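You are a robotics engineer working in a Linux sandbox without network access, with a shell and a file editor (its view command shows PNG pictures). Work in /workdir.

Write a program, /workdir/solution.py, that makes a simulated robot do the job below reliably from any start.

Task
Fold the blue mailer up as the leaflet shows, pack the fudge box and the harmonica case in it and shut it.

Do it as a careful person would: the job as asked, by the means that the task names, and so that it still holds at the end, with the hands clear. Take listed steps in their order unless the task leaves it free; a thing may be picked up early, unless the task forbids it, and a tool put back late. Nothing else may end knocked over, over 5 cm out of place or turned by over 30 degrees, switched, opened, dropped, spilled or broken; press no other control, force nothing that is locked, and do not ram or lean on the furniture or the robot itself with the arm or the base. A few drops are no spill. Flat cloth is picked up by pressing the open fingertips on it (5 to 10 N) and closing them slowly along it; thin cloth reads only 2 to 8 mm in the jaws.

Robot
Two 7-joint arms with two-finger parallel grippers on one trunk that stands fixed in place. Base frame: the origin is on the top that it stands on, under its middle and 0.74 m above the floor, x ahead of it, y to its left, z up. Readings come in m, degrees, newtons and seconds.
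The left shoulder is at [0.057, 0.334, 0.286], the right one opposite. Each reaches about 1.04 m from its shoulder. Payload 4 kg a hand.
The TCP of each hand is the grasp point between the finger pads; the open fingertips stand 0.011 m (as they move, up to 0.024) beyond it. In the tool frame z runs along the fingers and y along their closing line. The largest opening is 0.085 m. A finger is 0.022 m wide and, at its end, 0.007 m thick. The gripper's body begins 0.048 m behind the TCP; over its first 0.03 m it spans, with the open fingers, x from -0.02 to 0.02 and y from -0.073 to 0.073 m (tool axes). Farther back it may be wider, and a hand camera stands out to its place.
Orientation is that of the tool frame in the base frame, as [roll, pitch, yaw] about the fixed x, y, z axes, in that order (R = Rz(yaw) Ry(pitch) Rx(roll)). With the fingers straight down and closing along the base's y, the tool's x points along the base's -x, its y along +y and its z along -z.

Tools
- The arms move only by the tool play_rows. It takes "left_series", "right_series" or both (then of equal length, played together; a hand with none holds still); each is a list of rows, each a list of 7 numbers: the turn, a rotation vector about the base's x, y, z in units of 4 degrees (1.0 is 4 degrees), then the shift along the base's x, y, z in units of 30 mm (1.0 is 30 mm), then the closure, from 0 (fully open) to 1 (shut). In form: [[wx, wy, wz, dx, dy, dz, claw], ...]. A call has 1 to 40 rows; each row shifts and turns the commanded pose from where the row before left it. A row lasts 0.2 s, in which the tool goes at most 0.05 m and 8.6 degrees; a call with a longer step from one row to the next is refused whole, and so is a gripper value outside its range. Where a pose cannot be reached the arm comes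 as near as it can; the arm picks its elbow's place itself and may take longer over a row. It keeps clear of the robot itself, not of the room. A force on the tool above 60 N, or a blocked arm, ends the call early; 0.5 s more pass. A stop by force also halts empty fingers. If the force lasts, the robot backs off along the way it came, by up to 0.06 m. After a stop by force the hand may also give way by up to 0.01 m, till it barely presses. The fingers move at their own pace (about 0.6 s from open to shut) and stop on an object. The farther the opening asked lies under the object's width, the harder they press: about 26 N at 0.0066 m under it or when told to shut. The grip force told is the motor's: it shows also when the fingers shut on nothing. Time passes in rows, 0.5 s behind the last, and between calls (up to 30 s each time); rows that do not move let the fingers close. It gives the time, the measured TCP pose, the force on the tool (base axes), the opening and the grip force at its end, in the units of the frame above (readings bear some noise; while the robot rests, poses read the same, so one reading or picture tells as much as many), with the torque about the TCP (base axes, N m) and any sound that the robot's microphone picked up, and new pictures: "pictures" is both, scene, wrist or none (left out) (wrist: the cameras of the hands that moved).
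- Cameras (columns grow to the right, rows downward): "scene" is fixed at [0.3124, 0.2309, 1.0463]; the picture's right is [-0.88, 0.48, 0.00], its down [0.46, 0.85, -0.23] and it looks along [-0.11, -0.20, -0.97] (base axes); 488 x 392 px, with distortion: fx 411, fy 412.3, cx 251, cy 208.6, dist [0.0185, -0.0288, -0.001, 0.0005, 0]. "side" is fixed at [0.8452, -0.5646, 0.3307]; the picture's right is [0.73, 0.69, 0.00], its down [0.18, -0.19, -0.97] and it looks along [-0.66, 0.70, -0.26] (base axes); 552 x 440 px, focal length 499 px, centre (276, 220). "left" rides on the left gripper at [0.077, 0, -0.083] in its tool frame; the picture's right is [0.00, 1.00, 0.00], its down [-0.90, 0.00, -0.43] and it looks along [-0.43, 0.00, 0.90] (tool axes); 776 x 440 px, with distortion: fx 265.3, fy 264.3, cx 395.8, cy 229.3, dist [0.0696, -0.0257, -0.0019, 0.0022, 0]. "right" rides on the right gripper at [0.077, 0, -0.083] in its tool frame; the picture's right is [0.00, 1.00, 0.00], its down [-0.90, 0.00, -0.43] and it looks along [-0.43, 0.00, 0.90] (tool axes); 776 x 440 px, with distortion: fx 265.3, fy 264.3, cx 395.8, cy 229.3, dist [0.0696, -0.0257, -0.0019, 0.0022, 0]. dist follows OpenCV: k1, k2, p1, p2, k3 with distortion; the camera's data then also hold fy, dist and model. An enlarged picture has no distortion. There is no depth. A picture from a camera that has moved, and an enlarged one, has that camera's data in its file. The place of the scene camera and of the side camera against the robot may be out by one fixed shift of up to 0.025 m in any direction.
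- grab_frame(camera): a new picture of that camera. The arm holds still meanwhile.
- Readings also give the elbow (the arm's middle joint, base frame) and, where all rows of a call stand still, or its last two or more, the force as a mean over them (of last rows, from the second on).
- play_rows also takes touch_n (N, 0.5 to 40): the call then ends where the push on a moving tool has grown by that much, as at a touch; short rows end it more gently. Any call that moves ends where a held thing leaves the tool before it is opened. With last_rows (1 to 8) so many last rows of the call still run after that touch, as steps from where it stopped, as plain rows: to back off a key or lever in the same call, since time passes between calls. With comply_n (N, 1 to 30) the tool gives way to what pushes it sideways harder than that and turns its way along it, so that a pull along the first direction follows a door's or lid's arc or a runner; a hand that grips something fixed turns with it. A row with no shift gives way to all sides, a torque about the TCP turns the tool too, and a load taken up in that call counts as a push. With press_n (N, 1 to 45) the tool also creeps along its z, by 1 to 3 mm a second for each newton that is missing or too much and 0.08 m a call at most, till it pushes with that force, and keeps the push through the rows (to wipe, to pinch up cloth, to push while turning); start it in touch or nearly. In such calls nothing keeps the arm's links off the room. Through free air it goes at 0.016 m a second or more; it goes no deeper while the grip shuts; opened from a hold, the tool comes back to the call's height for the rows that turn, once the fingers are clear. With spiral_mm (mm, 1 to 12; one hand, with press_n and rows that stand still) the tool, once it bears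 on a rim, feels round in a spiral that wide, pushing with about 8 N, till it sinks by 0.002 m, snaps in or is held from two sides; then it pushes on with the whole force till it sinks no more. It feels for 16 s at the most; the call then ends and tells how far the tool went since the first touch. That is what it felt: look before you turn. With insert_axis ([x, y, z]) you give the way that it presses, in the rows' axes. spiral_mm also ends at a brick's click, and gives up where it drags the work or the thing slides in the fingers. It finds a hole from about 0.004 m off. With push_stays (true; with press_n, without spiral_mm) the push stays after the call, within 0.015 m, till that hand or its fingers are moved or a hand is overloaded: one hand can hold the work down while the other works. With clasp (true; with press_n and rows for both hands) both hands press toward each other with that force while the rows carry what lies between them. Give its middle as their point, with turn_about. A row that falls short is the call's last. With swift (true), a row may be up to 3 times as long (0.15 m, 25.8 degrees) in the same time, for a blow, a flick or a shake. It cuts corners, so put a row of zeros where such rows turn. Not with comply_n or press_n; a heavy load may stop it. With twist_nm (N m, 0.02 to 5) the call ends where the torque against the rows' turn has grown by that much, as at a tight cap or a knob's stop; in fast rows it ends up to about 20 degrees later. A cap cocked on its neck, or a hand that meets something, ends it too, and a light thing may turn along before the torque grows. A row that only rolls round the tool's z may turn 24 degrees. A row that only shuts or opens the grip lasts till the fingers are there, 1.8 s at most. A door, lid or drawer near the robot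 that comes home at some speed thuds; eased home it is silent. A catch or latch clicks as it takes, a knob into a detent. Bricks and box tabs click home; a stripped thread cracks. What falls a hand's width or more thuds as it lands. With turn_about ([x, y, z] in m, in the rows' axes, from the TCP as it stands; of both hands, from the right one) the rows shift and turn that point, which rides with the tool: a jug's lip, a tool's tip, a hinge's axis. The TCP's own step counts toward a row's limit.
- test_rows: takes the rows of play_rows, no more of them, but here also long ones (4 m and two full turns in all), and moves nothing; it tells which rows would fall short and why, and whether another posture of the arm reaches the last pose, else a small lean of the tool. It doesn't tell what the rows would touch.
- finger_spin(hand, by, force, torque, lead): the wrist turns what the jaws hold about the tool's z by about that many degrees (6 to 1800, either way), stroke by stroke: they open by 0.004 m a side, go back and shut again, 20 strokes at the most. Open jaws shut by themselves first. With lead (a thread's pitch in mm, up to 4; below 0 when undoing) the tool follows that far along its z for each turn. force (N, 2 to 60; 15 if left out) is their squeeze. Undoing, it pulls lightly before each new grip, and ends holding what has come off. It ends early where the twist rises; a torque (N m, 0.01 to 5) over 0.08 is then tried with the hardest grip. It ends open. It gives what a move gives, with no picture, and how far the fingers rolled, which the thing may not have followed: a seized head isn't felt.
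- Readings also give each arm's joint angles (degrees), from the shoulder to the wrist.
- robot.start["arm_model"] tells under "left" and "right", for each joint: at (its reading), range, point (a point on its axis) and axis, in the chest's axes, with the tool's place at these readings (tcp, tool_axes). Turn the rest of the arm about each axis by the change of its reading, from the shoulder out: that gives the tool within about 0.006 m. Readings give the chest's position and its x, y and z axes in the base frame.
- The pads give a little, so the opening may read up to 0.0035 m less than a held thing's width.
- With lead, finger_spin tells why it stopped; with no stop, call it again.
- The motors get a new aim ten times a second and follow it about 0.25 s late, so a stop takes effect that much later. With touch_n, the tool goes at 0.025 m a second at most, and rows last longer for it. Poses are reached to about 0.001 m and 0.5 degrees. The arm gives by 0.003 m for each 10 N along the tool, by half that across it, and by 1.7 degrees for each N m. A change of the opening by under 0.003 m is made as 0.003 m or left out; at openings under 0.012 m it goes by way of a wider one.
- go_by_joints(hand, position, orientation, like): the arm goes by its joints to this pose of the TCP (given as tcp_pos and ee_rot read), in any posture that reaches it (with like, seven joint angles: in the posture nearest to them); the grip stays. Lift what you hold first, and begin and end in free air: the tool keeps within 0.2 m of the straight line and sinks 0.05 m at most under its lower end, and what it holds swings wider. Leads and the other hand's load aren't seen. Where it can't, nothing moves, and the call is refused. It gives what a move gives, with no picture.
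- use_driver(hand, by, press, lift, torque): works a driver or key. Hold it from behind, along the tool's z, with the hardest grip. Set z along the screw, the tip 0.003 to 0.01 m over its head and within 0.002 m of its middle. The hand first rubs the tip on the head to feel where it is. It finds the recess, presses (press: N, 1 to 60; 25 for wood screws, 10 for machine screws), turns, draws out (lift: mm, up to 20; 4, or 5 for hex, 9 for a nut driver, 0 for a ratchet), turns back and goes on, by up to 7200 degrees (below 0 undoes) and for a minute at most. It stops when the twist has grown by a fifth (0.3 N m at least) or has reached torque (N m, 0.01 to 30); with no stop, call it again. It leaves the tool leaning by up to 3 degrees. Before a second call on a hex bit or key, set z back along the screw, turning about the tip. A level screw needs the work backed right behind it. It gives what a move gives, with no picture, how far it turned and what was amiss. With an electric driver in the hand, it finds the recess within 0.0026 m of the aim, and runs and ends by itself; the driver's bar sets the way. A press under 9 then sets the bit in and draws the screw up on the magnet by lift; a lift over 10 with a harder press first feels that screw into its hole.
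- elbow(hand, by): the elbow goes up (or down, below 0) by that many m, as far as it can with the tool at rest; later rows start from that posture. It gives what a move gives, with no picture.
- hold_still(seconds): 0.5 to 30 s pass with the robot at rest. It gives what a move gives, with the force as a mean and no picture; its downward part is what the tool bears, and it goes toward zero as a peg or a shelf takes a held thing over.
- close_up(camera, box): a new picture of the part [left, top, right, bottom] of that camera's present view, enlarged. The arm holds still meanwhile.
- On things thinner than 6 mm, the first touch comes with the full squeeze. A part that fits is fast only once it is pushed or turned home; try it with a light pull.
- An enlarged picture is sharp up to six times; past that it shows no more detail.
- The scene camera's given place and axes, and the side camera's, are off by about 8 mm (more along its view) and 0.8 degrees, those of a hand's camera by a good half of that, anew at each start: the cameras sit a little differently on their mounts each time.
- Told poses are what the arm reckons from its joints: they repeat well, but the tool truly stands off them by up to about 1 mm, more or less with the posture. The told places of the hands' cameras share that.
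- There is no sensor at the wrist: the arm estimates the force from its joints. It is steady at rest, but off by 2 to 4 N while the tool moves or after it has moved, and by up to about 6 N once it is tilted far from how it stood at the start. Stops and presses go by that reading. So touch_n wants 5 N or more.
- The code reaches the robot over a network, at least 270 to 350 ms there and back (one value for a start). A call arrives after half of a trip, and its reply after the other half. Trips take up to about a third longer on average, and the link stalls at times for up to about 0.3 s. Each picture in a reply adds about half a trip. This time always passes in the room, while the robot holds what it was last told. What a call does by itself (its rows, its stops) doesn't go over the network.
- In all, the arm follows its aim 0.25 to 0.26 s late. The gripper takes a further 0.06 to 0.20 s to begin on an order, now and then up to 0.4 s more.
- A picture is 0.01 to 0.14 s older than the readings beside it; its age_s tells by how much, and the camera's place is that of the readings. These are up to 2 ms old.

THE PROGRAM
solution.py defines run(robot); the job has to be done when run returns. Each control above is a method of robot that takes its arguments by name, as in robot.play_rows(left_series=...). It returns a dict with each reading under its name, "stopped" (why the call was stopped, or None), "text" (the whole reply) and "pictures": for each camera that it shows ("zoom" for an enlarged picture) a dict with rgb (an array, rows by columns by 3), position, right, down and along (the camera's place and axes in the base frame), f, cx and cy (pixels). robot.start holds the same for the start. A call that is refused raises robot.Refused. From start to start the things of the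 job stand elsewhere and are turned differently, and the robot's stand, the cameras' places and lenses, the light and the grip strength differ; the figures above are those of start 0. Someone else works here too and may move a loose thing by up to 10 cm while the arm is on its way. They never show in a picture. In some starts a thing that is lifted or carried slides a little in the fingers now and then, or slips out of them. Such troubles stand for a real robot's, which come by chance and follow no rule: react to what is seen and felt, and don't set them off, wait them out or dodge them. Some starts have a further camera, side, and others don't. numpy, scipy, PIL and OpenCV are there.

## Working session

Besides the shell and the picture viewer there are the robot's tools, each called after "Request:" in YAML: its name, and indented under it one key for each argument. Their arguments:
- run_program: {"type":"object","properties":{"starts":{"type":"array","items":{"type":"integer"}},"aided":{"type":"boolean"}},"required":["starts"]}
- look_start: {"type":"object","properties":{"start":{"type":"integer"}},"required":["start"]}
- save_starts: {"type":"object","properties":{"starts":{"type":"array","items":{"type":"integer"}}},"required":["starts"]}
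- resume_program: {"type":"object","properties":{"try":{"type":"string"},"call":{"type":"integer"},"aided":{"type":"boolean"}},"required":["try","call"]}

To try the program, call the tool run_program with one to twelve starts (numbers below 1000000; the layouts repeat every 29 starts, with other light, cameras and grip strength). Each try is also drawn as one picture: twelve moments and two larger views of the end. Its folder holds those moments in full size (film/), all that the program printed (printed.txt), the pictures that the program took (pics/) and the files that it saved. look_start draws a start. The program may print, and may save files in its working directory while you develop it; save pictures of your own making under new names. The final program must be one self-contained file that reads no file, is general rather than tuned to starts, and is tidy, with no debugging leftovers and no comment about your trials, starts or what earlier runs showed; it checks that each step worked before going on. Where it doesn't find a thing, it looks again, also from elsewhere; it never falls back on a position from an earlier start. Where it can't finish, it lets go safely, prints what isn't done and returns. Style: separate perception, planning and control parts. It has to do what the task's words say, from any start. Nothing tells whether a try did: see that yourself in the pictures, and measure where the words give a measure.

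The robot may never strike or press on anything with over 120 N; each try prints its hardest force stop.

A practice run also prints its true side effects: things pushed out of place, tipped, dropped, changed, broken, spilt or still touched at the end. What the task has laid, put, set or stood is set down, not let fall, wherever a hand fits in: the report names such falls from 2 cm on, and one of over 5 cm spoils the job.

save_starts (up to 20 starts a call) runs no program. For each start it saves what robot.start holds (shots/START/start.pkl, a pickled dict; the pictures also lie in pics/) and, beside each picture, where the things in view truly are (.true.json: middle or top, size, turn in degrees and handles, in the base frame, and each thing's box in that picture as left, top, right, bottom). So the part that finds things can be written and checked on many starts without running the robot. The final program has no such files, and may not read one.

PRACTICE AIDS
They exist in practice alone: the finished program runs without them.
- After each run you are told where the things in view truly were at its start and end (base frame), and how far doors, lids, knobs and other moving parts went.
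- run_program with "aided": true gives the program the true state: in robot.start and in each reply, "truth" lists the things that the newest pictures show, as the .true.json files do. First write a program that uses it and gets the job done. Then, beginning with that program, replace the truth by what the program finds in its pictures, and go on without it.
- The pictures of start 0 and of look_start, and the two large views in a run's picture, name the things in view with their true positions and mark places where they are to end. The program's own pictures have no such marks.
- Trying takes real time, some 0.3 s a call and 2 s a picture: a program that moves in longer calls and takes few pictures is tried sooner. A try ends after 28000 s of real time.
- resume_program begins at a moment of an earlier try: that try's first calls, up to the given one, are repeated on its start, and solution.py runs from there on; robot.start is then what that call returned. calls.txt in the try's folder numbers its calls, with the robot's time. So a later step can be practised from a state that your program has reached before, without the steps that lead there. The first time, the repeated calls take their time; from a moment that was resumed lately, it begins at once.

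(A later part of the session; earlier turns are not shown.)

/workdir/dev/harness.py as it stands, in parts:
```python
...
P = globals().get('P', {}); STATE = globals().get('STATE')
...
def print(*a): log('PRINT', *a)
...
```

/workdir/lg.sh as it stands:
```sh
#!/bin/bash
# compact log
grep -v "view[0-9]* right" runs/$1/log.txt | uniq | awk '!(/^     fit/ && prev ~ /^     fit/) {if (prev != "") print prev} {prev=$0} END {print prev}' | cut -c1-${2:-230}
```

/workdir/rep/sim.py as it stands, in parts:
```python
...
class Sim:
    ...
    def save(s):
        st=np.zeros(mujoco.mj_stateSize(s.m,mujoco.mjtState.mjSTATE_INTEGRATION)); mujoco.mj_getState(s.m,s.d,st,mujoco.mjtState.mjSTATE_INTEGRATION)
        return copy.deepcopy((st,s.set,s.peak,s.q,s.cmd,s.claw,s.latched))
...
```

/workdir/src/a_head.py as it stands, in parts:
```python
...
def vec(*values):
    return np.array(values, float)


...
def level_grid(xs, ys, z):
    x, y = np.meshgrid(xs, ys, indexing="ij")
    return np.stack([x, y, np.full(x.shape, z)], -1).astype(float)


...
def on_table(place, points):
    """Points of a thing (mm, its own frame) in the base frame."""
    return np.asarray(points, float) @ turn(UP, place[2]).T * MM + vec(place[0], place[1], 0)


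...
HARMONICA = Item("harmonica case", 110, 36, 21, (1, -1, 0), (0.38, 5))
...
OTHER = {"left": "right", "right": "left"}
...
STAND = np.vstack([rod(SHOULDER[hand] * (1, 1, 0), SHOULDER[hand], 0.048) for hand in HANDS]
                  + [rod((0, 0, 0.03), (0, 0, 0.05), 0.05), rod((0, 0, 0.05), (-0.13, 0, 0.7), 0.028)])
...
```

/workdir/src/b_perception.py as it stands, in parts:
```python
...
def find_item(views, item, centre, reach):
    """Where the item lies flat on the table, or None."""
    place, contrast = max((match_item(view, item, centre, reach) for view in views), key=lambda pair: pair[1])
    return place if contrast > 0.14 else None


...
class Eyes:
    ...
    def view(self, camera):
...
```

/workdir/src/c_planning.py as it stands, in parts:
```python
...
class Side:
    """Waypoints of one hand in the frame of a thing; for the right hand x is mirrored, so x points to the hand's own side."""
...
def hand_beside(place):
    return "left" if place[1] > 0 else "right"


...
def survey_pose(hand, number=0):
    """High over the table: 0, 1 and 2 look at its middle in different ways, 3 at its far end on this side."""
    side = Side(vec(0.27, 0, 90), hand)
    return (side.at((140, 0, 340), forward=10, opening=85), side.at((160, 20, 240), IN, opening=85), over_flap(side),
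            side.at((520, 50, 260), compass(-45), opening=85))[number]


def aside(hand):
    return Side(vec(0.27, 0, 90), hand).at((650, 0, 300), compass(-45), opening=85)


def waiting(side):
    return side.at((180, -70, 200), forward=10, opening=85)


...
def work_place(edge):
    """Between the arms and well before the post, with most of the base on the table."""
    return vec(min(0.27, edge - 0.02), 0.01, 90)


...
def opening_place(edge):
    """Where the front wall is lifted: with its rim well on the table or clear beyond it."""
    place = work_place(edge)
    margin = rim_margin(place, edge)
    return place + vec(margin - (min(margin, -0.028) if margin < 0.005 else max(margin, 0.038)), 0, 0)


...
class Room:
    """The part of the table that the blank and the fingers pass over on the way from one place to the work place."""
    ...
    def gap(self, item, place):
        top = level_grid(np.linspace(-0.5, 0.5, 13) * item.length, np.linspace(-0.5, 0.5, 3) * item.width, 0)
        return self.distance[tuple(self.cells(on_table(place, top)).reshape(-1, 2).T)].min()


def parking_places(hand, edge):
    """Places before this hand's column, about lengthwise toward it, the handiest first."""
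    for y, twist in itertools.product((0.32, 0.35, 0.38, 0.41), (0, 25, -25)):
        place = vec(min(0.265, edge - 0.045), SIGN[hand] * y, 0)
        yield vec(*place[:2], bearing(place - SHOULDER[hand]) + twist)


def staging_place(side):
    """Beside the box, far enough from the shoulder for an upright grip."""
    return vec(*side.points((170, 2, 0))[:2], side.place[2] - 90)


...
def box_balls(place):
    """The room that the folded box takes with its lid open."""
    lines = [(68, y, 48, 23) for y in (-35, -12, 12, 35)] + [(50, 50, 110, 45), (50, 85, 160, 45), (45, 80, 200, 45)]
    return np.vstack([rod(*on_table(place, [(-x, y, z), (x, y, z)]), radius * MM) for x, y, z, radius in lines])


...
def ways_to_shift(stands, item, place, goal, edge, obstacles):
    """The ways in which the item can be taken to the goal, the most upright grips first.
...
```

Request:
run_program:
  starts: [21,50]
  aided: true

```text
start 21: the program ran to its end; ended at 133 s after 49 calls; force stops 0; side effects: none; picture: runs/068_start21/film.png
truly, at the start (base frame, m): blue mailer middle [0.109, 0.151, 0.002], turned 88.0 degrees; fudge box middle [0.102, -0.195, 0.011], turned 158.0 degrees; blue mailer inside top [0.105, 0.151, 0.003], turned 88.0 degrees; harmonica case middle [0.004, 0.445, 0.011], turned -157.0 degrees; blue mailer left front ear middle [0.191, 0.039, 0.002], turned to -0.0 degrees (shut 90.0, open 0.0); blue mailer front wall middle [0.195, 0.148, 0.002], turned to 0.0 degrees (shut 90.0, open 0.0); blue mailer left outer wall middle [0.105, 0.03, 0.002], turned to -0.0 degrees (shut 90.0, open 0.0); blue mailer right front ear middle [0.197, 0.257, 0.002], turned to -0.0 degrees (shut 90.0, open 0.0); blue mailer left wall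 top middle [0.104, -0.006, 0.002], turned to 0.0 degrees (shut 90.0, open 0.0); blue mailer left inner wall middle [0.103, -0.041, 0.002], turned to 0.0 degrees (shut 90.0, open 0.0); blue mailer right inner wall middle [0.114, 0.343, 0.002], turned to 0.0 degrees (shut 90.0, open 0.0); blue mailer right wall top middle [0.113, 0.307, 0.002], turned to 0.0 degrees (shut 90.0, open 0.0); blue mailer right outer wall middle [0.112, 0.272, 0.002], turned to -0.0 degrees (shut 90.0, open 0.0)
truly, at the end (base frame, m): blue mailer middle [0.109, 0.151, 0.002], turned 88.0 degrees; fudge box middle [0.102, -0.195, 0.011], turned 158.0 degrees; blue mailer inside top [0.105, 0.151, 0.003], turned 88.0 degrees; harmonica case middle [0.004, 0.445, 0.011], turned -157.0 degrees; blue mailer front wall middle [0.195, 0.148, 0.002], turned to 0.0 degrees (shut 90.0, open 0.0); blue mailer left front ear middle [0.191, 0.039, 0.002], turned to -0.0 degrees (shut 90.0, open 0.0); blue mailer right front ear middle [0.197, 0.257, 0.002], turned to -0.0 degrees (shut 90.0, open 0.0); blue mailer left inner wall middle [0.103, -0.041, 0.002], turned to 0.0 degrees (shut 90.0, open 0.0); blue mailer left outer wall middle [0.105, 0.03, 0.002], turned to -0.0 degrees (shut 90.0, open 0.0); blue mailer right outer wall middle [0.112, 0.272, 0.002], turned to -0.0 degrees (shut 90.0, open 0.0); blue mailer left wall top middle [0.104, -0.006, 0.002], turned to 0.0 degrees (shut 90.0, open 0.0); blue mailer right wall top middle [0.113, 0.307, 0.002], turned to 0.0 degrees (shut 90.0, open 0.0); blue mailer back wall middle [0.022, 0.153, 0.002], turned to -0.0 degrees (shut 90.0, open 0.0); blue mailer right inner wall middle [0.114, 0.343, 0.002], turned to 0.0 degrees (shut 90.0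, open 0.0); blue mailer left back ear middle [0.021, 0.044, 0.002], turned to 0.0 degrees (shut 90.0, open 0.0); blue mailer right back ear middle [0.027, 0.262, 0.002], turned to 0.0 degrees (shut 90.0, open 0.0)
truly, parts that move: blue mailer left front ear turns from 90 (shut) to 0 (open) degrees: -0 at the start, -0 to -0 on the way, -0 at the end; blue mailer front wall turns from 90 (shut) to 0 (open) degrees: 0 at the start, 0 to 0 on the way, 0 at the end; blue mailer left outer wall turns from 90 (shut) to 0 (open) degrees: -0 at the start, -0 to -0 on the way, -0 at the end; blue mailer right front ear turns from 90 (shut) to 0 (open) degrees: -0 at the start, -0 to -0 on the way, -0 at the end; blue mailer left wall top turns from 90 (shut) to 0 (open) degrees: 0 at the start, 0 to 0 on the way, 0 at the end; blue mailer left inner wall turns from 90 (shut) to 0 (open) degrees: 0 at the start, 0 to 0 on the way, 0 at the end; blue mailer right inner wall turns from 90 (shut) to 0 (open) degrees: 0 at the start, 0 to 0 on the way, 0 at the end; blue mailer right wall top turns from 90 (shut) to 0 (open) degrees: 0 at the start, 0 to 0 on the way, 0 at the end

start 50: the program ran to its end; ended at 706 s after 216 calls; force stops 0; side effects: none; picture: runs/068_start50/film.png
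truly, at the start (base frame, m): blue mailer middle [0.109, 0.151, 0.002], turned 88.0 degrees; fudge box middle [0.102, -0.195, 0.011], turned 158.0 degrees; blue mailer inside top [0.105, 0.151, 0.003], turned 88.0 degrees; harmonica case middle [0.004, 0.445, 0.011], turned -157.0 degrees; blue mailer left front ear middle [0.191, 0.039, 0.002], turned to -0.0 degrees (shut 90.0, open 0.0); blue mailer front wall middle [0.195, 0.148, 0.002], turned to 0.0 degrees (shut 90.0, open 0.0); blue mailer right front ear middle [0.197, 0.257, 0.002], turned to -0.0 degrees (shut 90.0, open 0.0); blue mailer right inner wall middle [0.114, 0.343, 0.002], turned to 0.0 degrees (shut 90.0, open 0.0); blue mailer left outer wall middle [0.105, 0.03, 0.002], turned to -0.0 degrees (shut 90.0, open 0.0); blue mailer left wall top middle [0.104, -0.006, 0.002], turned to 0.0 degrees (shut 90.0, open 0.0); blue mailer right wall top middle [0.113, 0.307, 0.002], turned to 0.0 degrees (shut 90.0, open 0.0); blue mailer left inner wall middle [0.103, -0.041, 0.002], turned to 0.0 degrees (shut 90.0, open 0.0); blue mailer right outer wall middle [0.112, 0.272, 0.002], turned to -0.0 degrees (shut 90.0, open 0.0)
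truly, at the end (base frame, m): blue mailer middle [0.196, 0.008, 0.002], turned 89.0 degrees; fudge box middle [0.199, 0.008, 0.014], turned -92.0 degrees; blue mailer inside top [0.192, 0.008, 0.003], turned 89.0 degrees; harmonica case middle [0.004, 0.445, 0.011], turned -157.0 degrees; blue mailer left lid wing middle [0.146, -0.064, 0.124], turned to 99.9 degrees (shut 90.0, open 0.0); blue mailer left wall top middle [0.195, -0.078, 0.067], turned to 89.5 degrees (shut 90.0, open 0.0); blue mailer left front ear middle [0.225, -0.078, 0.033], turned to 89.5 degrees (shut 90.0, open 0.0); blue mailer left outer wall middle [0.195, -0.081, 0.034], turned to 89.6 degrees (shut 90.0, open 0.0); blue mailer left inner wall middle [0.195, -0.074, 0.035], turned to 89.9 degrees (shut 90.0, open 0.0); blue mailer left back ear middle [0.164, -0.077, 0.033], turned to 89.5 degrees (shut 90.0, open 0.0); blue mailer tuck flap middle [0.128, 0.009, 0.189], turned to 56.9 degrees (shut 90.0, open 0.0); blue mailer lid middle [0.125, 0.009, 0.117], turned to -16.4 degrees (shut 90.0, open 0.0); blue mailer front wall middle [0.251, 0.007, 0.034], turned to 89.5 degrees (shut 90.0, open 0.0); blue mailer back wall middle [0.142, 0.009, 0.034], turned to 88.9 degrees (shut 90.0, open 0.0); blue mailer right lid wing middle [0.149, 0.081, 0.124], turned to 99.9 degrees (shut 90.0, open 0.0); blue mailer right wall top middle [0.198, 0.093, 0.067], turned to 88.8 degrees (shut 90.0, open 0.0)
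truly, parts that move: blue mailer left front ear turns from 90 (shut) to 0 (open) degrees: -0 at the start, -18.7 to 120.2 on the way, 89.5 at the end; blue mailer front wall turns from 90 (shut) to 0 (open) degrees: 0 at the start, -6 to 143.9 on the way, 89.5 at the end; blue mailer right front ear turns from 90 (shut) to 0 (open) degrees: -0 at the start, -18.7 to 127.7 on the way, 89.5 at the end; blue mailer right inner wall turns from 90 (shut) to 0 (open) degrees: 0 at the start, 0 to 139.2 on the way, 90.5 at the end; blue mailer left outer wall turns from 90 (shut) to 0 (open) degrees: -0 at the start, -0.4 to 90.4 on the way, 89.6 at the end; blue mailer left wall top turns from 90 (shut) to 0 (open) degrees: 0 at the start, -0.6 to 92.6 on the way, 89.5 at the end; blue mailer right wall top turns from 90 (shut) to 0 (open) degrees: 0 at the start, 0 to 91.7 on the way, 88.8 at the end; blue mailer left inner wall turns from 90 (shut) to 0 (open) degrees: 0 at the start, 0 to 139.4 on the way, 89.9 at the end
```

```bash
cd /workdir; ./lg.sh 068_start21 210 | head -16; echo; ./lg.sh 068_start50 150 | grep -v "view\|bare" | sed -n '/^== 2/,$p' | awk 'NR<=24 || /PRINT|^==|heard|reach/ || NR>95' | cut -c1-130
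```

```text
== 0 laying the blank ready #0 t=0
  #4 view1 left M=109,151,2/88/0 
  #7 view3 left M=109,151,2/88/0 
  #10 view5 left M=109,151,2/88/0 
     fit (109.0,149.7,88.1) share 0.94 err(-0.0,-1.3,0.1)
     fudge (100.3,-194.6,158.0) err(-1.7,0.4,0.0) v3:0.24(98.1,-194.7,157.0) v4:0.29(100.3,-194.6,157.0) v5:-1.00 v6:0.37(100.3,-194.6,158.0)
     edge 0.2224056271045058 mounts {'left': [-2.7, 6.0, -8.2, 6.5, -5.5, 6.3, 0.2], 'right': [0.5, 4.0, 1.3, 2.2, 5.1, 2.1, 0.2]} q [[32, -3, -9, 120, 0, 63, 49], [38, -3, -4, 121, 0, 62, 48]]
   #14 test_rows: every row is in reach
  #15 t=50 L l[0,2,0]w73.5 r[1,1,-1]w85.2 M=109,151,2/88/0 
  #16 view7 left M=109,151,2/88/0 
     fudge (102.7,-196.7,157.0) err(0.7,-1.7,-1.0) v7:0.32(102.7,-196.7,157.0)
  #17 t=54 L l[-1,1,0]w73.5 r[1,1,0]w85.2 M=109,151,2/88/0 
  #18 t=56 L l[-2,2,0]w73.5 r[1,1,-1]w85.2 M=109,151,2/88/0 
  #19 view8 left M=109,151,2/88/0 
     fudge (62.4,-216.0,68.0) err(-39.6,-21.0,-90.0) v8:0.23(62.4,-216.0,68.0)
PRINT Trouble in laying the blank ready: the fudge box has been moved

== 2 creasing the back wall #55 t=162
  #56 t=170 L l[-1,1,2]w3.2 r[-2,-4,31]w85.8 M=209,5,2/83/0 FW=81
  #57 t=171 R l[2,2,0]w2.8 r[0,-1,0]w84.7 M=211,6,2/83/0 
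   #58 MOVED blue mailer [0.211, 0.006, 0.002]/83 -> [0.258, 0.012, 0.001]/90/0
  #58 t=173 LR l[1,2,1]w2.8 r[0,1,1]w0.0 M=258,12,1/90/0 
  #59 t=175 R l[-1,2,2]w2.8 r[-1,-4,30]w0.0 M=258,12,2/90/0 
   #60 MOVED blue mailer [0.258, 0.012, 0.002]/90 -> [0.197, 0.013, 0.055]/90/97
   #61 MOVED blue mailer [0.197, 0.013, 0.055]/90 -> [0.235, 0.013, 0.046]/90/54
  #61 t=186 L l[1,5,2]w2.8 r[-1,-4,31]w0.0 M=235,13,46/90/54 BW=53 FW=36
  #62 t=190 R l[0,2,1]w2.8 r[-2,0,2]w0.0 M=235,11,46/90/54 
   #63 MOVED blue mailer [0.235, 0.011, 0.046]/90 -> [0.203, 0.011, 0.002]/90/0
  #63 t=197 L l[-1,2,3]w2.8 r[-2,0,2]w0.0 M=203,11,2/90/0 BW=49 FW=79
  #64 t=201 R l[0,2,1]w2.8 r[-3,0,34]w0.0 M=203,11,2/90/0 
  #65 t=204 L l[-1,3,1]w50.4 r[-3,0,34]w0.0 M=203,11,2/90/0 FW=30
     fit (203.1,11.1,89.8) share 1.00 err(0.1,0.1,-0.2)
== 3 standing the back wall up #67 t=206
  #70 t=232 L l[1,1,1]w0.0 r[-3,0,35]w0.0 M=203,11,2/90/0 BW=82 LBE=-5
     fit (203.2,11.4,89.7) share 1.00 err(0.2,0.4,-0.3)
== 4 standing the front wall up #72 t=235
  #73 t=238 R l[2,2,0]w85.1 r[-1,-1,2]w85.1 M=203,11,2/90/0 
  #74 t=243 R l[2,2,0]w85.1 r[-4,0,27]w63.7 M=203,11,2/90/0 
  #76 t=259 L l[1,2,0]w0.0 r[-4,-1,28]w64.8 M=203,11,2/90/0 FW=83 LFE=-10 RFE=-10
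     fit (202.9,11.4,89.7) share 1.00 err(-0.1,0.4,-0.3)
== 5 turning in the left ears #78 t=262
== 6 turning in the right ears #87 t=306
== 7 rolling in the left side wall #99 t=360
   #113 play_rows: heard: click, click
== 8 rolling in the right side wall #114 t=432
   #125 play_rows: heard: click, click
== 9 turning in the left lid wing #126 t=486
== 10 turning in the right lid wing #137 t=522
== 11 creasing the tuck #144 t=553
== 12 packing the fudge box #147 t=574
   #153 test_rows: every row is in reach
   #157 test_rows: every row is in reach
PRINT Trouble in packing the fudge box: the fudge box has been moved
   #195 test_rows: every row is in reach
     fudge None v53:0.14(248.6,-166.9,110.0)
  #201 t=671 R l[0,2,2]w85.1 r[-1,-2,0]w50.0 M=202,7,2/89/0 
  #202 t=674 R l[0,2,2]w85.1 r[-1,0,0]w50.0 M=202,7,2/89/0 
  #203 t=675 R l[0,3,2]w85.1 r[0,0,2]w50.0 M=202,7,2/89/0 
  #204 t=678 R l[0,2,2]w85.1 r[-1,1,-1]w72.4 M=202,7,2/89/0 
  #206 t=680 R l[0,2,2]w85.1 r[-1,-2,1]w72.4 M=202,7,2/89/0 
     fudge (198.3,-163.4,-1.0) err(-0.7,-1.4,0.0) v54:0.47(198.3,-163.4,-1.0)
  #208 t=683 R l[0,3,2]w85.1 r[0,0,2]w72.4 M=202,7,2/89/0 
  #209 t=685 R l[0,3,2]w85.1 r[-1,-1,2]w72.4 M=202,7,2/89/0 
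     fudge None v55:0.13(263.3,-186.9,137.0)
  #211 t=688 R l[0,3,2]w85.1 r[0,0,-1]w50.8 M=202,7,2/89/0 
  #212 t=694 R l[0,3,2]w85.1 r[-1,-1,3]w50.8 M=202,7,2/89/1 
  #213 t=700 R l[0,3,2]w85.1 r[-1,0,1]w84.7 M=196,8,2/89/0 RWT=89
     inside fudge 1.11
== end #216 t=705 M=196,8,2/89/0 BW=89 FW=90 LBE=90 LFE=90 LIW=90 LLW=100 LOW=90 LWT=90 lid=-16 RLW=100 RWT=89 TF=57 {'fudge box':
```

```bash
cd /workdir; ./lg.sh 068_start50 150 | sed -n '/^== 12/,$p' | grep "fudge\|PRINT\|MOVED" | head -24; python3 dev/vw.py 068_start21 8 0.6 1; cp v/a.png v/b.png;  python3 dev/vw.py 068_start50 53,55 0.6 2;  python3 -c "
from PIL import Image
a,b=Image.open('v/a.png'),Image.open('v/b.png'); o=Image.new('RGB',(a.width+b.width,a.height)); o.paste(a,(0,0)); o.paste(b,(a.width,0)); o.save('v/a.png')"
```

```text
== 12 packing the fudge box #147 t=574
     fudge (195.2,-319.3,6.0) err(17.2,0.7,-1.0) v38:0.41(195.2,-319.3,6.0)
     fudge (196.2,-319.2,6.0) err(18.2,0.8,-1.0) v39:0.42(196.2,-319.2,6.0)
     fudge (207.1,-318.1,7.0) err(29.1,1.9,0.0) v40:0.33(207.1,-318.1,7.0)
     fudge (179.1,-162.6,-2.0) err(-0.9,-0.6,-1.0) v41:0.39(179.1,-162.6,-2.0)
     fudge (238.8,-190.8,112.0) err(58.8,-28.8,-67.0) v42:0.15(238.8,-190.8,112.0)
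PRINT Trouble in packing the fudge box: the fudge box has been moved
     inside fudge 0.00
     fudge (178.1,-161.9,-2.0) err(-1.9,0.1,-1.0) v50:0.29(177.1,-162.9,-2.0) v51:0.34(178.1,-161.9,-2.0)
     fudge (179.1,-162.9,-1.0) err(-0.9,-0.9,0.0) v52:0.39(179.1,-162.9,-1.0)
     fudge None v53:0.14(248.6,-166.9,110.0)
     fudge (198.3,-163.4,-1.0) err(-0.7,-1.4,0.0) v54:0.47(198.3,-163.4,-1.0)
     fudge None v55:0.13(263.3,-186.9,137.0)
     inside fudge 1.11
== end #216 t=705 M=196,8,2/89/0 BW=89 FW=90 LBE=90 LFE=90 LIW=90 LLW=100 LOW=90 LWT=90 lid=-16 RLW=100 RWT=89 TF=57 {'fudge box': [0.199, 0.008, 0.01
```

View /workdir/v/a.png

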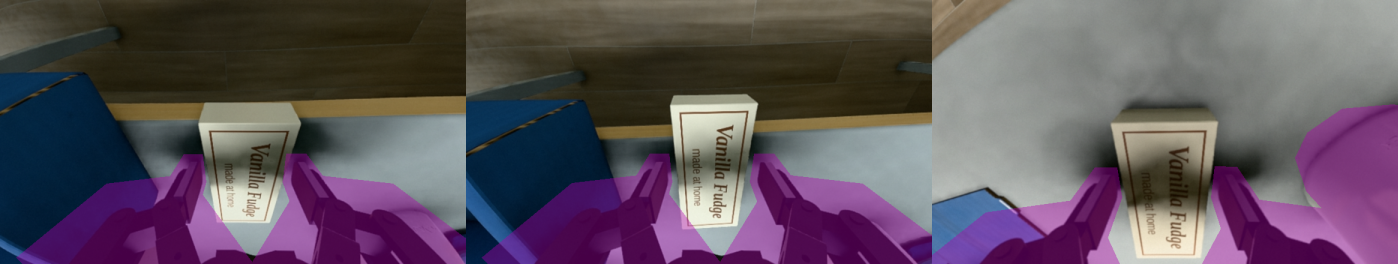

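```bash
cd /workdir; python3 - <<'G'
s=open('src/e_job.py').read().split('\n')
i=[k for k,l in enumerate(s) if 'seen = find_item([self.eyes.view(hand)]' in l][0]; del s[i:i+2]
open('src/e_job.py','w').write('\n'.join(s))
G
python3 dev/vw.py 068_start50 38,39,3,5 0.7 2; cat dev/reg.py | cut -c1-220
```

```text
"""offline regression of the perception on saved views"""
import os; os.environ['OMP_NUM_THREADS']='1'; os.environ['OPENBLAS_NUM_THREADS']='1'
exec(open('/workdir/dev/vw.py').read().split("if __name__")[0])
import re, warnings; warnings.simplefilter('ignore'); cv2.setNumThreads(1)
from multiprocessing import Pool
def e3(p,T,per=360):
    e=p-T; e[2]=(e[2]+per/2)%per-per/2; return e*(1000,1000,1)
f3=lambda e:'(%.0f,%.0f,%.0f)'%tuple(e)
def one(folder):
    V=[load(f) for f in sorted(glob.glob(folder+'/view*.pkl'))]; out=[os.path.basename(folder)]
    mounts={h:np.zeros(7) for h in HANDS}; S=V[:6]
    for v in S: v.mount=mounts[v.camera]
    sights=[(v,flat_edges(HALF_BLANK)) for v in S]; r,_=fit_place(sights,search_blank(S),.02); p,sh=fit_place(sights,r,.016,True)
    for v in V[6:]: v.mount=mounts.get(v.camera,v.mount)
    edge=table_edge(S[4:]); out.append(f'B{f3(e3(p,tpose(S[5],"blue mailer")))}{sh:.2f} e{edge*1000:.0f}')
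    if 'i' in MODE:
      for item in ITEMS:
        T=tpose(S[5],item.name); c=[]
        for v in S[2:]:
            c.append(match_item(v,item,((edge-.05)/2,0),((edge+.05)/2,.56)))
        p,s=max(c,key=lambda a:a[1]); bad=[s for q,s in c if np.hypot(*(q-T)[:2])>.02]
        out.append(f'{item.name[0]}{s:.2f}{f3(e3(p,T,180))}x{max(bad+[0]):.2f}')
    F,Bx,I,N,St,Ba=[],[],[],[],[],[]
    for k,v in enumerate(V if 'I' not in MODE else []):
        M=tpose(v,'blue mailer'); tag=v.d['tag']
        if v.d['place'] is None or v.camera not in HANDS: continue
        side=Side(v.d['place'],v.camera); at=lambda pose: np.linalg.norm(v.d['poses'][v.camera]['p']-pose.p)<.012
        T=v.d['truth']; nm=OTHER[v.camera]+' outer wall'
        if at(over_flap(side)) and not re.search('laying|wing',tag) and abs(T[nm].get('now',0))<3:
            s=[(v,flat_edges(FLAP_OUTLINE,[SIGN[v.camera]]))]; p,sh=fit_place(s,search_near(s,v.d['place'],.024),.006); F.append((*e3(p,M),sh))
            if 'front wall' in tag: Ba.append(v.blue_share(side.patch((88,110),(-101,-95))))
            if 'back wall up' in tag: Ba.append(v.blue_share(side.patch((88,110),(92,98))))
            if 'rolling' in tag: Ba+= [v.blue_share(side.patch((98,114),ys)) for ys in ((-74,-64),(64,74))]
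        if at(waiting(side)) and v.camera=='left' and k+1<len(V) and re.search('wing|pack|shut',tag):
            s=[(w,box_edges(w,v.d['place'])) for w in V[k:k+2]]; p,sh=fit_place(s,search_near(s,v.d['place'],.04),.006); Bx.append((*e3(p,M),sh)); out+=['[%.0f,%.0f,%.0f %.2f]'%Bx[-1]]*('b' in MODE)
            if 'shut' in tag and k+2==len(V): St=[stray_blue(w,p) for w in V[k:k+2]]
    for l in open(folder+'/log.txt'):
        m=re.match(r'     (fudge|harmo) (\S+).* v(\d+):',l)
        if m and l.count(' v')==1:
            item=FUDGE if m.group(1)=='fudge' else HARMONICA; v=V[int(m.group(3))-1]; T=tpose(v,item.name)
            if np.hypot(*(T-tpose(v,'blue mailer'))[:2])<.03 or 'i' not in MODE: continue
            p,c=match_item(v,item,T[:2],(.11,.11)); I.append((*e3(p,T,180),c))
    for v in (V if 'I' not in MODE else []):
        if 'packing' in v.d['tag'] and np.linalg.norm(v.d['poses'][v.camera]['p'][:2]-v.d['place'][:2])<.03:
            N.append('%.2f/%.2f'%tuple(share_inside(v,i,v.d['place']) for i in ITEMS))
    for n,A in (('flap',F),('box',Bx),('item',I)):
        if A: A=np.array(A); out.append(f'{n}({A[:,0].mean():.1f};{np.abs(A[:,0]).max():.1f},{np.abs(A[:,1]).max():.1f},{np.abs(A[:,2]).max():.1f}){A[:,3].min():.2f}')
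    out+=N+['s%.3f'%max(St+[0]),'b%.2f'%max(Ba+[0])]
    return ' '.join(out)
MODE=sys.argv[1]
if __name__=='__main__':
    fs=sorted(f for a in sys.argv[2:] for f in glob.glob('/workdir/runs/'+a))
    with Pool(os.cpu_count()) as P:
        for l in P.imap(one,fs): print(l,flush=True)
```

View /workdir/v/a.png

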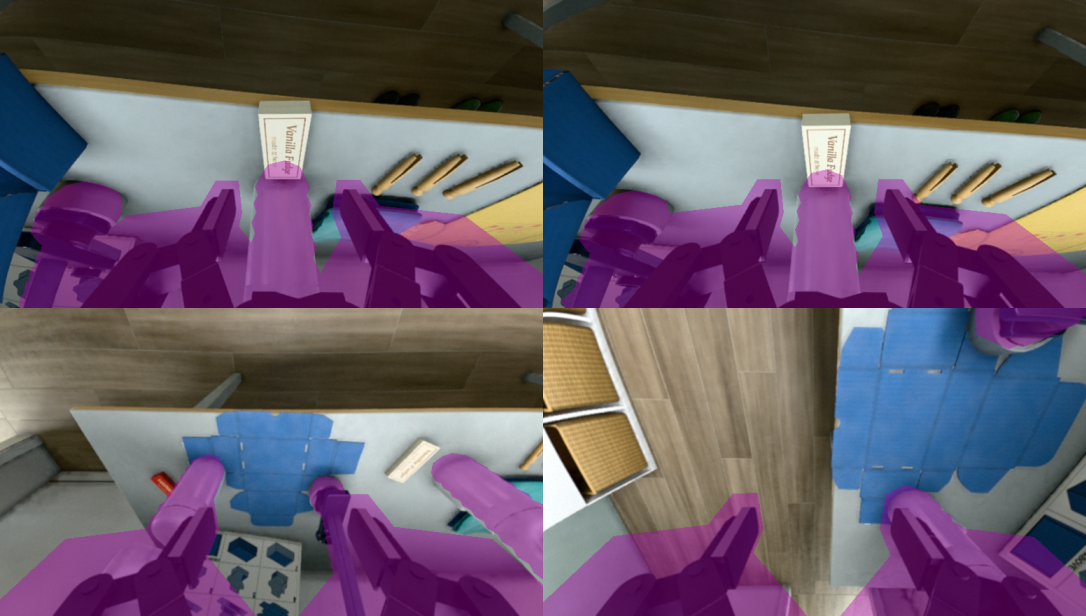

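```bash
cd /workdir; grep -n "harmo\|PRINT" runs/052_start50/log.txt | cut -c1-170 | head -12; cat > dev/plan2.py <<'G'
import os; os.environ['OMP_NUM_THREADS']='1'; os.environ['OPENBLAS_NUM_THREADS']='1'
exec(open('/workdir/dev/plan.py').read().split("if __name__ == '__main__':\n  for")[0])
from multiprocessing import Pool
def reach(args):
    item, p, edge = args
    hand = hand_beside(p); box = work_place(edge)
    st = {hand: {hand: waiting(Side(box, hand)), OTHER[hand]: aside(OTHER[hand])}}
    w = next(ways_to_shift(st, item, p, staging_place(Side(box, hand)), edge, np.vstack([STAND, box_balls(box)])), None)
    if w and w.lean <= 30: return '.'
    room = Room(opening_place(edge), edge)
    goals = [g for g in parking_places(hand, edge) if room.gap(item, g) > 0.015][:int(os.environ.get('NG', 3))]
    stands = {e: {e: survey_pose(e), OTHER[e]: aside(OTHER[e])} for e in (hand, OTHER[hand])}
    v = next((w for g in goals for w in ways_to_shift(stands, item, p, g, edge, STAND)), None)
    return ('s' if w else '#') if v is None else 'p' if v.lean <= 30 else 'P'
def free(item, p):
    pts = on_table(p, level_grid(np.linspace(-.5, .5, 13) * item.length, np.linspace(-.5, .5, 5) * item.width, 0)).reshape(-1, 3)[:, :2]
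    return cdist(pts, [(0.057, .334), (0.057, -.334), (0, 0)]).min() > 0.068
if __name__ == '__main__':
    edge = float(sys.argv[1]); xs = np.arange(-0.03, edge - 0.05, 0.04); ys = np.arange(0.13, 0.52, 0.04); yaws = (0, 45, 90, 135)
    jobs = [(HARMONICA, vec(x, y, a), edge) for x in xs for y in ys for a in yaws]
    ok = [free(j[0], j[1]) for j in jobs]
    with Pool(os.cpu_count()) as P: R = iter(P.map(reach, [j for j, o in zip(jobs, ok) if o], 1))
    R = np.array([next(R) if o else ' ' for o in ok]).reshape(len(xs), len(ys), 4)
    print('      ' + ' '.join('%4.0f' % (y * 1000) for y in ys))
    for x, r in zip(xs, R): print('%4.0f  ' % (x * 1000) + '|'.join(''.join(c) for c in r))
G
nproc; time python3 dev/plan2.py 0.325
```

```text
11:     harmo (41.4,448.3,174.0) err(37.4,3.3,-29.0) v3:0.15(41.4,448.3,174.0) v4:0.06 v5:-0.74 v6:0.06
22:PRINT Trouble in laying the blank ready: stopped in row 5 (left hand): the held thing left the tool
38:     harmo (25.1,448.5,170.0) err(21.1,3.5,-33.0) v12:0.16(25.1,448.5,170.0) v13:0.06 v14:-0.74 v15:0.02
68:PRINT Trouble in laying the blank ready: the harmonica case cannot be reached
69:PRINT Not done: laying the blank ready, lifting the front wall, creasing the back wall, standing the back wall up, standing the front wall up, turning in the left ears
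70:== end #70 t=202 M=211,6,2/83/0  {'fudge box': [0.179, -0.319, 0.011], 'harmonica case': [0.004, 0.445, 0.011]}
2
       130  170  210  250  290  330  370  410  450  490
 -30  pppp|pppp|pppp|p #P|  ##|  # | P# | ## |#Ps#|#.s#
  10  pppp|pppp|pp#p|   P|    |    |    | #  |#P  |#..#
  50  pppp|pppp|pppp|    |    |    |    |    |PP  |P..#
  90  pppp|pppp|pppp|    |    |    |    |    |P  #|P..#
 130  pppp|pppp|.ppp|p#  |    |    |    |   #|P..p|...p
 170  pppp|pppp|.ppp|.pp.| pP | PP |  Pp|..PP|...P|....
 210  pppp|p.pp|..p.|..p.|..p.|..p.|..P.|....|....|....
 250  pppp|p.pp|..p.|....|....|..p.|....|....|....|....
real	0m17.772s
user	0m33.472s
sys	0m0.200s
```

```bash
cd /workdir && ls && wc -l src/*.py && cat build.sh && cat dev/harness.py
```

```text
__pycache__
build.sh
dev
exp.sh
join.py
last.sh
lg.sh
mk.sh
montage.py
old
pics
real.sh
rep
runs
see.sh
shots
solution.py
src
start0
v
  182 src/a_head.py
  288 src/b_perception.py
  507 src/c_planning.py
   84 src/d_control.py
  419 src/e_job.py
 1480 total
#!/bin/bash
# build.sh "P-dict" [RUNFOLDER STEP]: builds solution.py with the harness; prints the call to resume from
cd /workdir; cat src/[a-e]*.py > solution.py
echo "P = ${1:-dict()}" >> solution.py
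if [ -n "$2" ]; then python3 - $2 $3 <<'G'
import sys
from numpy import *
import numpy as np
S={}
for l in open(f'runs/{sys.argv[1]}/states.txt'): S.update(eval(l))
k=int(sys.argv[2]); open('solution.py','a').write(f"P['from'] = {k}\nSTATE = {S[k]!r}\n")
L=[l.split() for l in open(f'runs/{sys.argv[1]}/calls.txt')]
print('n',S[k]['n'],'t',S[k]['t'],[l for l in L if abs(float(l[1])-S[k]['t'])<1.5])
G
fi
cat dev/harness.py >> solution.py
python3 -m py_compile solution.py && date


# ---- development harness
import builtins, pickle, time as _time
P = globals().get('P', {}); STATE = globals().get('STATE')
np.set_printoptions(precision=3, suppress=True, linewidth=200)
def log(*a):
    with open('log.txt', 'a') as f: builtins.print(*a, file=f)
def print(*a): log('PRINT', *a)
ab = lambda n: ''.join(w[0] for w in n.split()).upper() if ' ' in n else n
class Tap:
    """Wraps the robot: counts calls, keeps the truth and the odd texts."""
    def __init__(s, robot): s.r = robot; s.start = robot.start; s.Refused = robot.Refused; s.truth = {}; s.fresh = set(); s.n = 0; s.prev = {}; s.t = 0; s.note('start', robot.start)
    def note(s, name, r):
        t = r.get('truth'); s.t = r.get('time', s.t)
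        if t:
            t = t['things'] if isinstance(t, dict) else t
            s.fresh = {x['name'].replace('blue mailer ', '') for x in t}
            for x in t:
                o = s.truth.get(x['name'].replace('blue mailer ', ''))
                if o and x['name'] in ('blue mailer', 'fudge box', 'harmonica case') and not getattr(s.job, 'carried', None) and np.linalg.norm(np.subtract(x['centre'], o['centre'])) > 0.012:
                    log(f"   #{s.n} MOVED {x['name']} {o['centre']}/{o['yaw']:.0f} -> {x['centre']}/{x['yaw']:.0f}/{x.get('tilt')}")
                s.truth[x['name'].replace('blue mailer ', '')] = x
        ex = [l for l in r.get('text', '').split('\n') if l and not l.startswith(('time:', 'left_', 'right_', 'chest ', 'left joints', 'right joints', 'stops so far', 'truth'))]
        if ex and name in ('play_rows', 'go_by_joints', 'test_rows') and not (len(ex) == 1 and 'left the tool' in ex[0] and not getattr(s.job, 'carried', None)): log(f'   #{s.n} {name}:', ' / '.join(ex)[:P.get('txt', 260)])
    def __getattr__(s, name):
        def call(**kw):
            r = getattr(s.r, name)(**kw); s.n += 1; s.note(name, r); return r
        return call
    def pose(s, name):
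        m = s.truth.get(name); return None if m is None else vec(m['centre'][0], m['centre'][1], m['yaw'])
    def state(s, all=False):
        m = s.truth.get('blue mailer')
        if not m: return ''
        A = {ab(n): s.truth[n]['now'] for n in sorted(s.fresh) if 'now' in s.truth[n]}
        ch = {k: v for k, v in A.items() if abs(v - s.prev.get(k, 0)) > 2.4 or (all and abs(v) > 1.4)}; s.prev.update(ch)
        return f"M={','.join(str(round(x * 1000)) for x in m['centre'])}/{m['yaw']:.0f}/{m.get('tilt')} " + ' '.join(f'{k}={v:.0f}' for k, v in ch.items())
fmt = lambda p: 'None' if p is None else f'({p[0] * 1000:.1f},{p[1] * 1000:.1f},{p[2]:.1f})'
def err(tap, name, p, period=360):
    t = tap.pose(name)
    if t is None or p is None or name not in tap.fresh: return ''
    d = p - t; d[2] = (d[2] + period / 2) % period - period / 2; return ' err' + fmt(d)
if P.get('emul'):
    work_place = lambda edge: vec(0.255 if edge > 0.35 else edge - 0.02, 0.01, 90)
    swinging_place = lambda edge: work_place(edge) + vec(0.015, 0, 0)
    drawn_out = lambda edge: vec(0.34, 0.01, 90) if edge > 0.35 else vec(edge + 0.04, 0.135, 90)
_fit, _find, _stray, _search_top, _inside = fit_place, find_item, stray_blue, match_item, share_inside
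class DevJob(Job):
    def is_handy(s, item): return True if P.get('skip_h') and item is HARMONICA else Job.is_handy(s, item)
    def find_items(s, items, views=()):
        if P.get('skip_h') and HARMONICA in items: s.items[HARMONICA] = vec(0.004, 0.445, 23); items = [i for i in items if i is not HARMONICA]
        if items: Job.find_items(s, items, views)
    def __init__(s, robot):
        s.sim = type(robot).__name__ == 'Sim'; s.tap = tap = Tap(robot); tap.job = s; s.shots = []; s.k = 0; s.tag = ''
        if 'left_tcp_pos' not in tap.start: tap.start = tap.hold_still(seconds=0.5)
        Job.__init__(s, tap); G = globals(); view, move = s.eyes.view, s.hands.move
        def logged_move(left=(), right=(), **kw):
            try: return move(left, right, **kw)
            finally:
                H = s.hands; who = ('L' if left else '') + ('R' if right else '')
                if s.sim or P.get('moves', 1) and (min([p.p[2] for p in list(left) + list(right)]) < 0.15):
                    log(f"  #{tap.n} t={tap.t:.0f} {who}", ' '.join(h[0] + str(np.round(H.force(h)).astype(int).tolist()).replace(' ', '') + f'w{H.opening(h):.1f}' for h in HANDS), tap.state() if s.sim or P.get('live') else '')
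                if s.sim:
                    r = robot; T = {k: v for k, v in r.touch.items() if P.get('pads') or 'pad' not in k}
                    if T or r.warn: log('        ', ' '.join(f'{k}={v:.0f}' for k, v in T.items()), '| !', ' '.join(f'{k}={v:.0f}' for k, v in r.warn.items()))
                    r.reset_log()
        s.hands.move = logged_move
        if s.sim:
            class V:
                def blue_share(v, p): return 0
            s.eyes.view = lambda cam: V()
            G.update(search_near=lambda *a: tap.pose('blue mailer'), fit_place=lambda *a: (tap.pose('blue mailer') + P.get('bias', 0), 1), search_blank=lambda v: tap.pose('blue mailer'), table_edge=lambda v: robot.edge,
                     find_item=lambda v, item, *a: tap.pose(item.name), stray_blue=lambda *a: 0, share_inside=lambda *a: 1, box_edges=lambda *a: None)
            return
        def saved_view(cam):
            v = view(cam); s.k += 1; v.k = s.k
            pic = dict(v.picture); pic['rgb'] = cv2.imencode('.png', np.asarray(pic['rgb']))[1].tobytes()
            pickle.dump(dict(cam=cam, pic=pic, mount=v.mount.copy(), mask=np.packbits(np.isnan(v.rgb[..., 0])), truth=dict(tap.truth), place=s.place, tag=s.tag,
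                             poses={h: vars(s.hands.measured(h)) for h in HANDS}), open(f'view{s.k:03d}.pkl', 'wb'))
            log(f'  #{tap.n} view{s.k} {cam}', tap.state()); return v
        s.eyes.view = saved_view
        def fit(sights, place, *a):
            p, share = _fit(sights, place, *a); log(f'     fit {fmt(p)} share {share:.2f}' + err(tap, 'blue mailer', p))
            if P.get('true_box') and s.tag[:4] in ('turn', 'pack', 'shut', 'push') and 'ears' not in s.tag: return tap.pose('blue mailer'), 1
            return p, share
        def top(view, item, *a):
            p, c = _search_top(view, item, *a)
            s.cands.append(f'v{view.k}:{c:.2f}' + (fmt(p) if c > 0.1 else ''))
            return p, c
        def find(views, item, *a):
            s.cands = []; p = _find(views, item, *a); log(f'     {item.name[:5]} {fmt(p)}' + err(tap, item.name, p, 180), *s.cands); return p
        def stray(view, place):
            x = _stray(view, place); log(f'     stray {x:.3f}'); return 0 if P.get('lenient') else x
        def inside(view, item, place):
            x = _inside(view, item, place); log(f'     inside {item.name[:5]} {x:.2f}'); return x
        G.update(share_inside=inside, fit_place=fit, find_item=find, stray_blue=stray, match_item=top)
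    def require_bare(s, view, points, what):
        if not s.sim:
            x = view.blue_share(points); log(f'     bare {what}: blue {x:.2f} seen {np.isfinite(view.colours(points)[..., 0]).mean():.2f}')
            if not P.get('lenient'): Job.require_bare(s, view, points, what)
    def take_stock(s):
        try: Job.take_stock(s)
        finally: log('     edge', s.edge, 'mounts', {h: (s.eyes.mounts[h] * ([1000] * 6 + [1])).round(1).tolist() for h in HANDS}, 'q', [np.round(s.hands.reply[h + '_joint angles']).astype(int).tolist() for h in HANDS])
    def dump(s):
        pose = lambda p: (p.p.tolist(), p.axes.tolist(), float(p.opening), float(p.speed), float(p.pause))
        return dict(t=s.tap.t, n=s.tap.n, place=None if s.place is None else s.place.tolist(), edge=s.edge, items={i.name: p.tolist() for i, p in s.items.items()}, mounts={c: m.tolist() for c, m in s.eyes.mounts.items()},
                    aim={h: pose(p) for h, p in s.hands.aim.items()}, holds={h: (getattr(f, '__name__', None), [pose(p) for p in path]) for h, (f, path) in s.holds.items()}, prev=s.tap.prev)
    def restore(s, d):
        pose = lambda a: Pose(np.array(a[0]), np.array(a[1]), *a[2:])
        s.place = None if d['place'] is None else np.array(d['place']); s.edge = d['edge']; s.items = {i: np.array(d['items'][i.name]) for i in ITEMS if i.name in d['items']}
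        for c, m in d['mounts'].items(): s.eyes.mounts[c][:len(m)] = m
        s.hands.aim = {h: pose(a) for h, a in d['aim'].items()}; s.holds = {h: (globals().get(f), [pose(a) for a in path]) for h, (f, path) in d['holds'].items()}; s.tap.prev = d['prev']; s.tap.n = d['n']
    def steps(s):
        steps = Job.steps(s); a, b = P.get('from', 0), P.get('to', 99); s.names = [n for n, _ in steps]
        return steps[a:b + 1]
    def attempt(s, name, step):
        k = s.names.index(name); s.tag = name; log(f'== {k} {name} #{s.tap.n} t={s.tap.t:.0f}')
        if not s.sim:
            with open('states.txt', 'a') as f: builtins.print({k: s.dump()}, file=f)
        ok = Job.attempt(s, name, step, P.get('tries', 4))
        if s.sim: s.shots.append((name, s.tap.r.draw(*P.get('view', (50, 30, .7))))); s.saver(k + 1)
        return ok
def run(robot):
    job = DevJob(robot)
    if STATE: job.restore(STATE)
    try: job.run()
    except Exception:
        import traceback; log(traceback.format_exc())
    log('== end', f'#{job.tap.n} t={job.tap.t:.0f}', job.tap.state(True), {i.name: (job.tap.truth.get(i.name) or {}).get('centre') for i in ITEMS})
```

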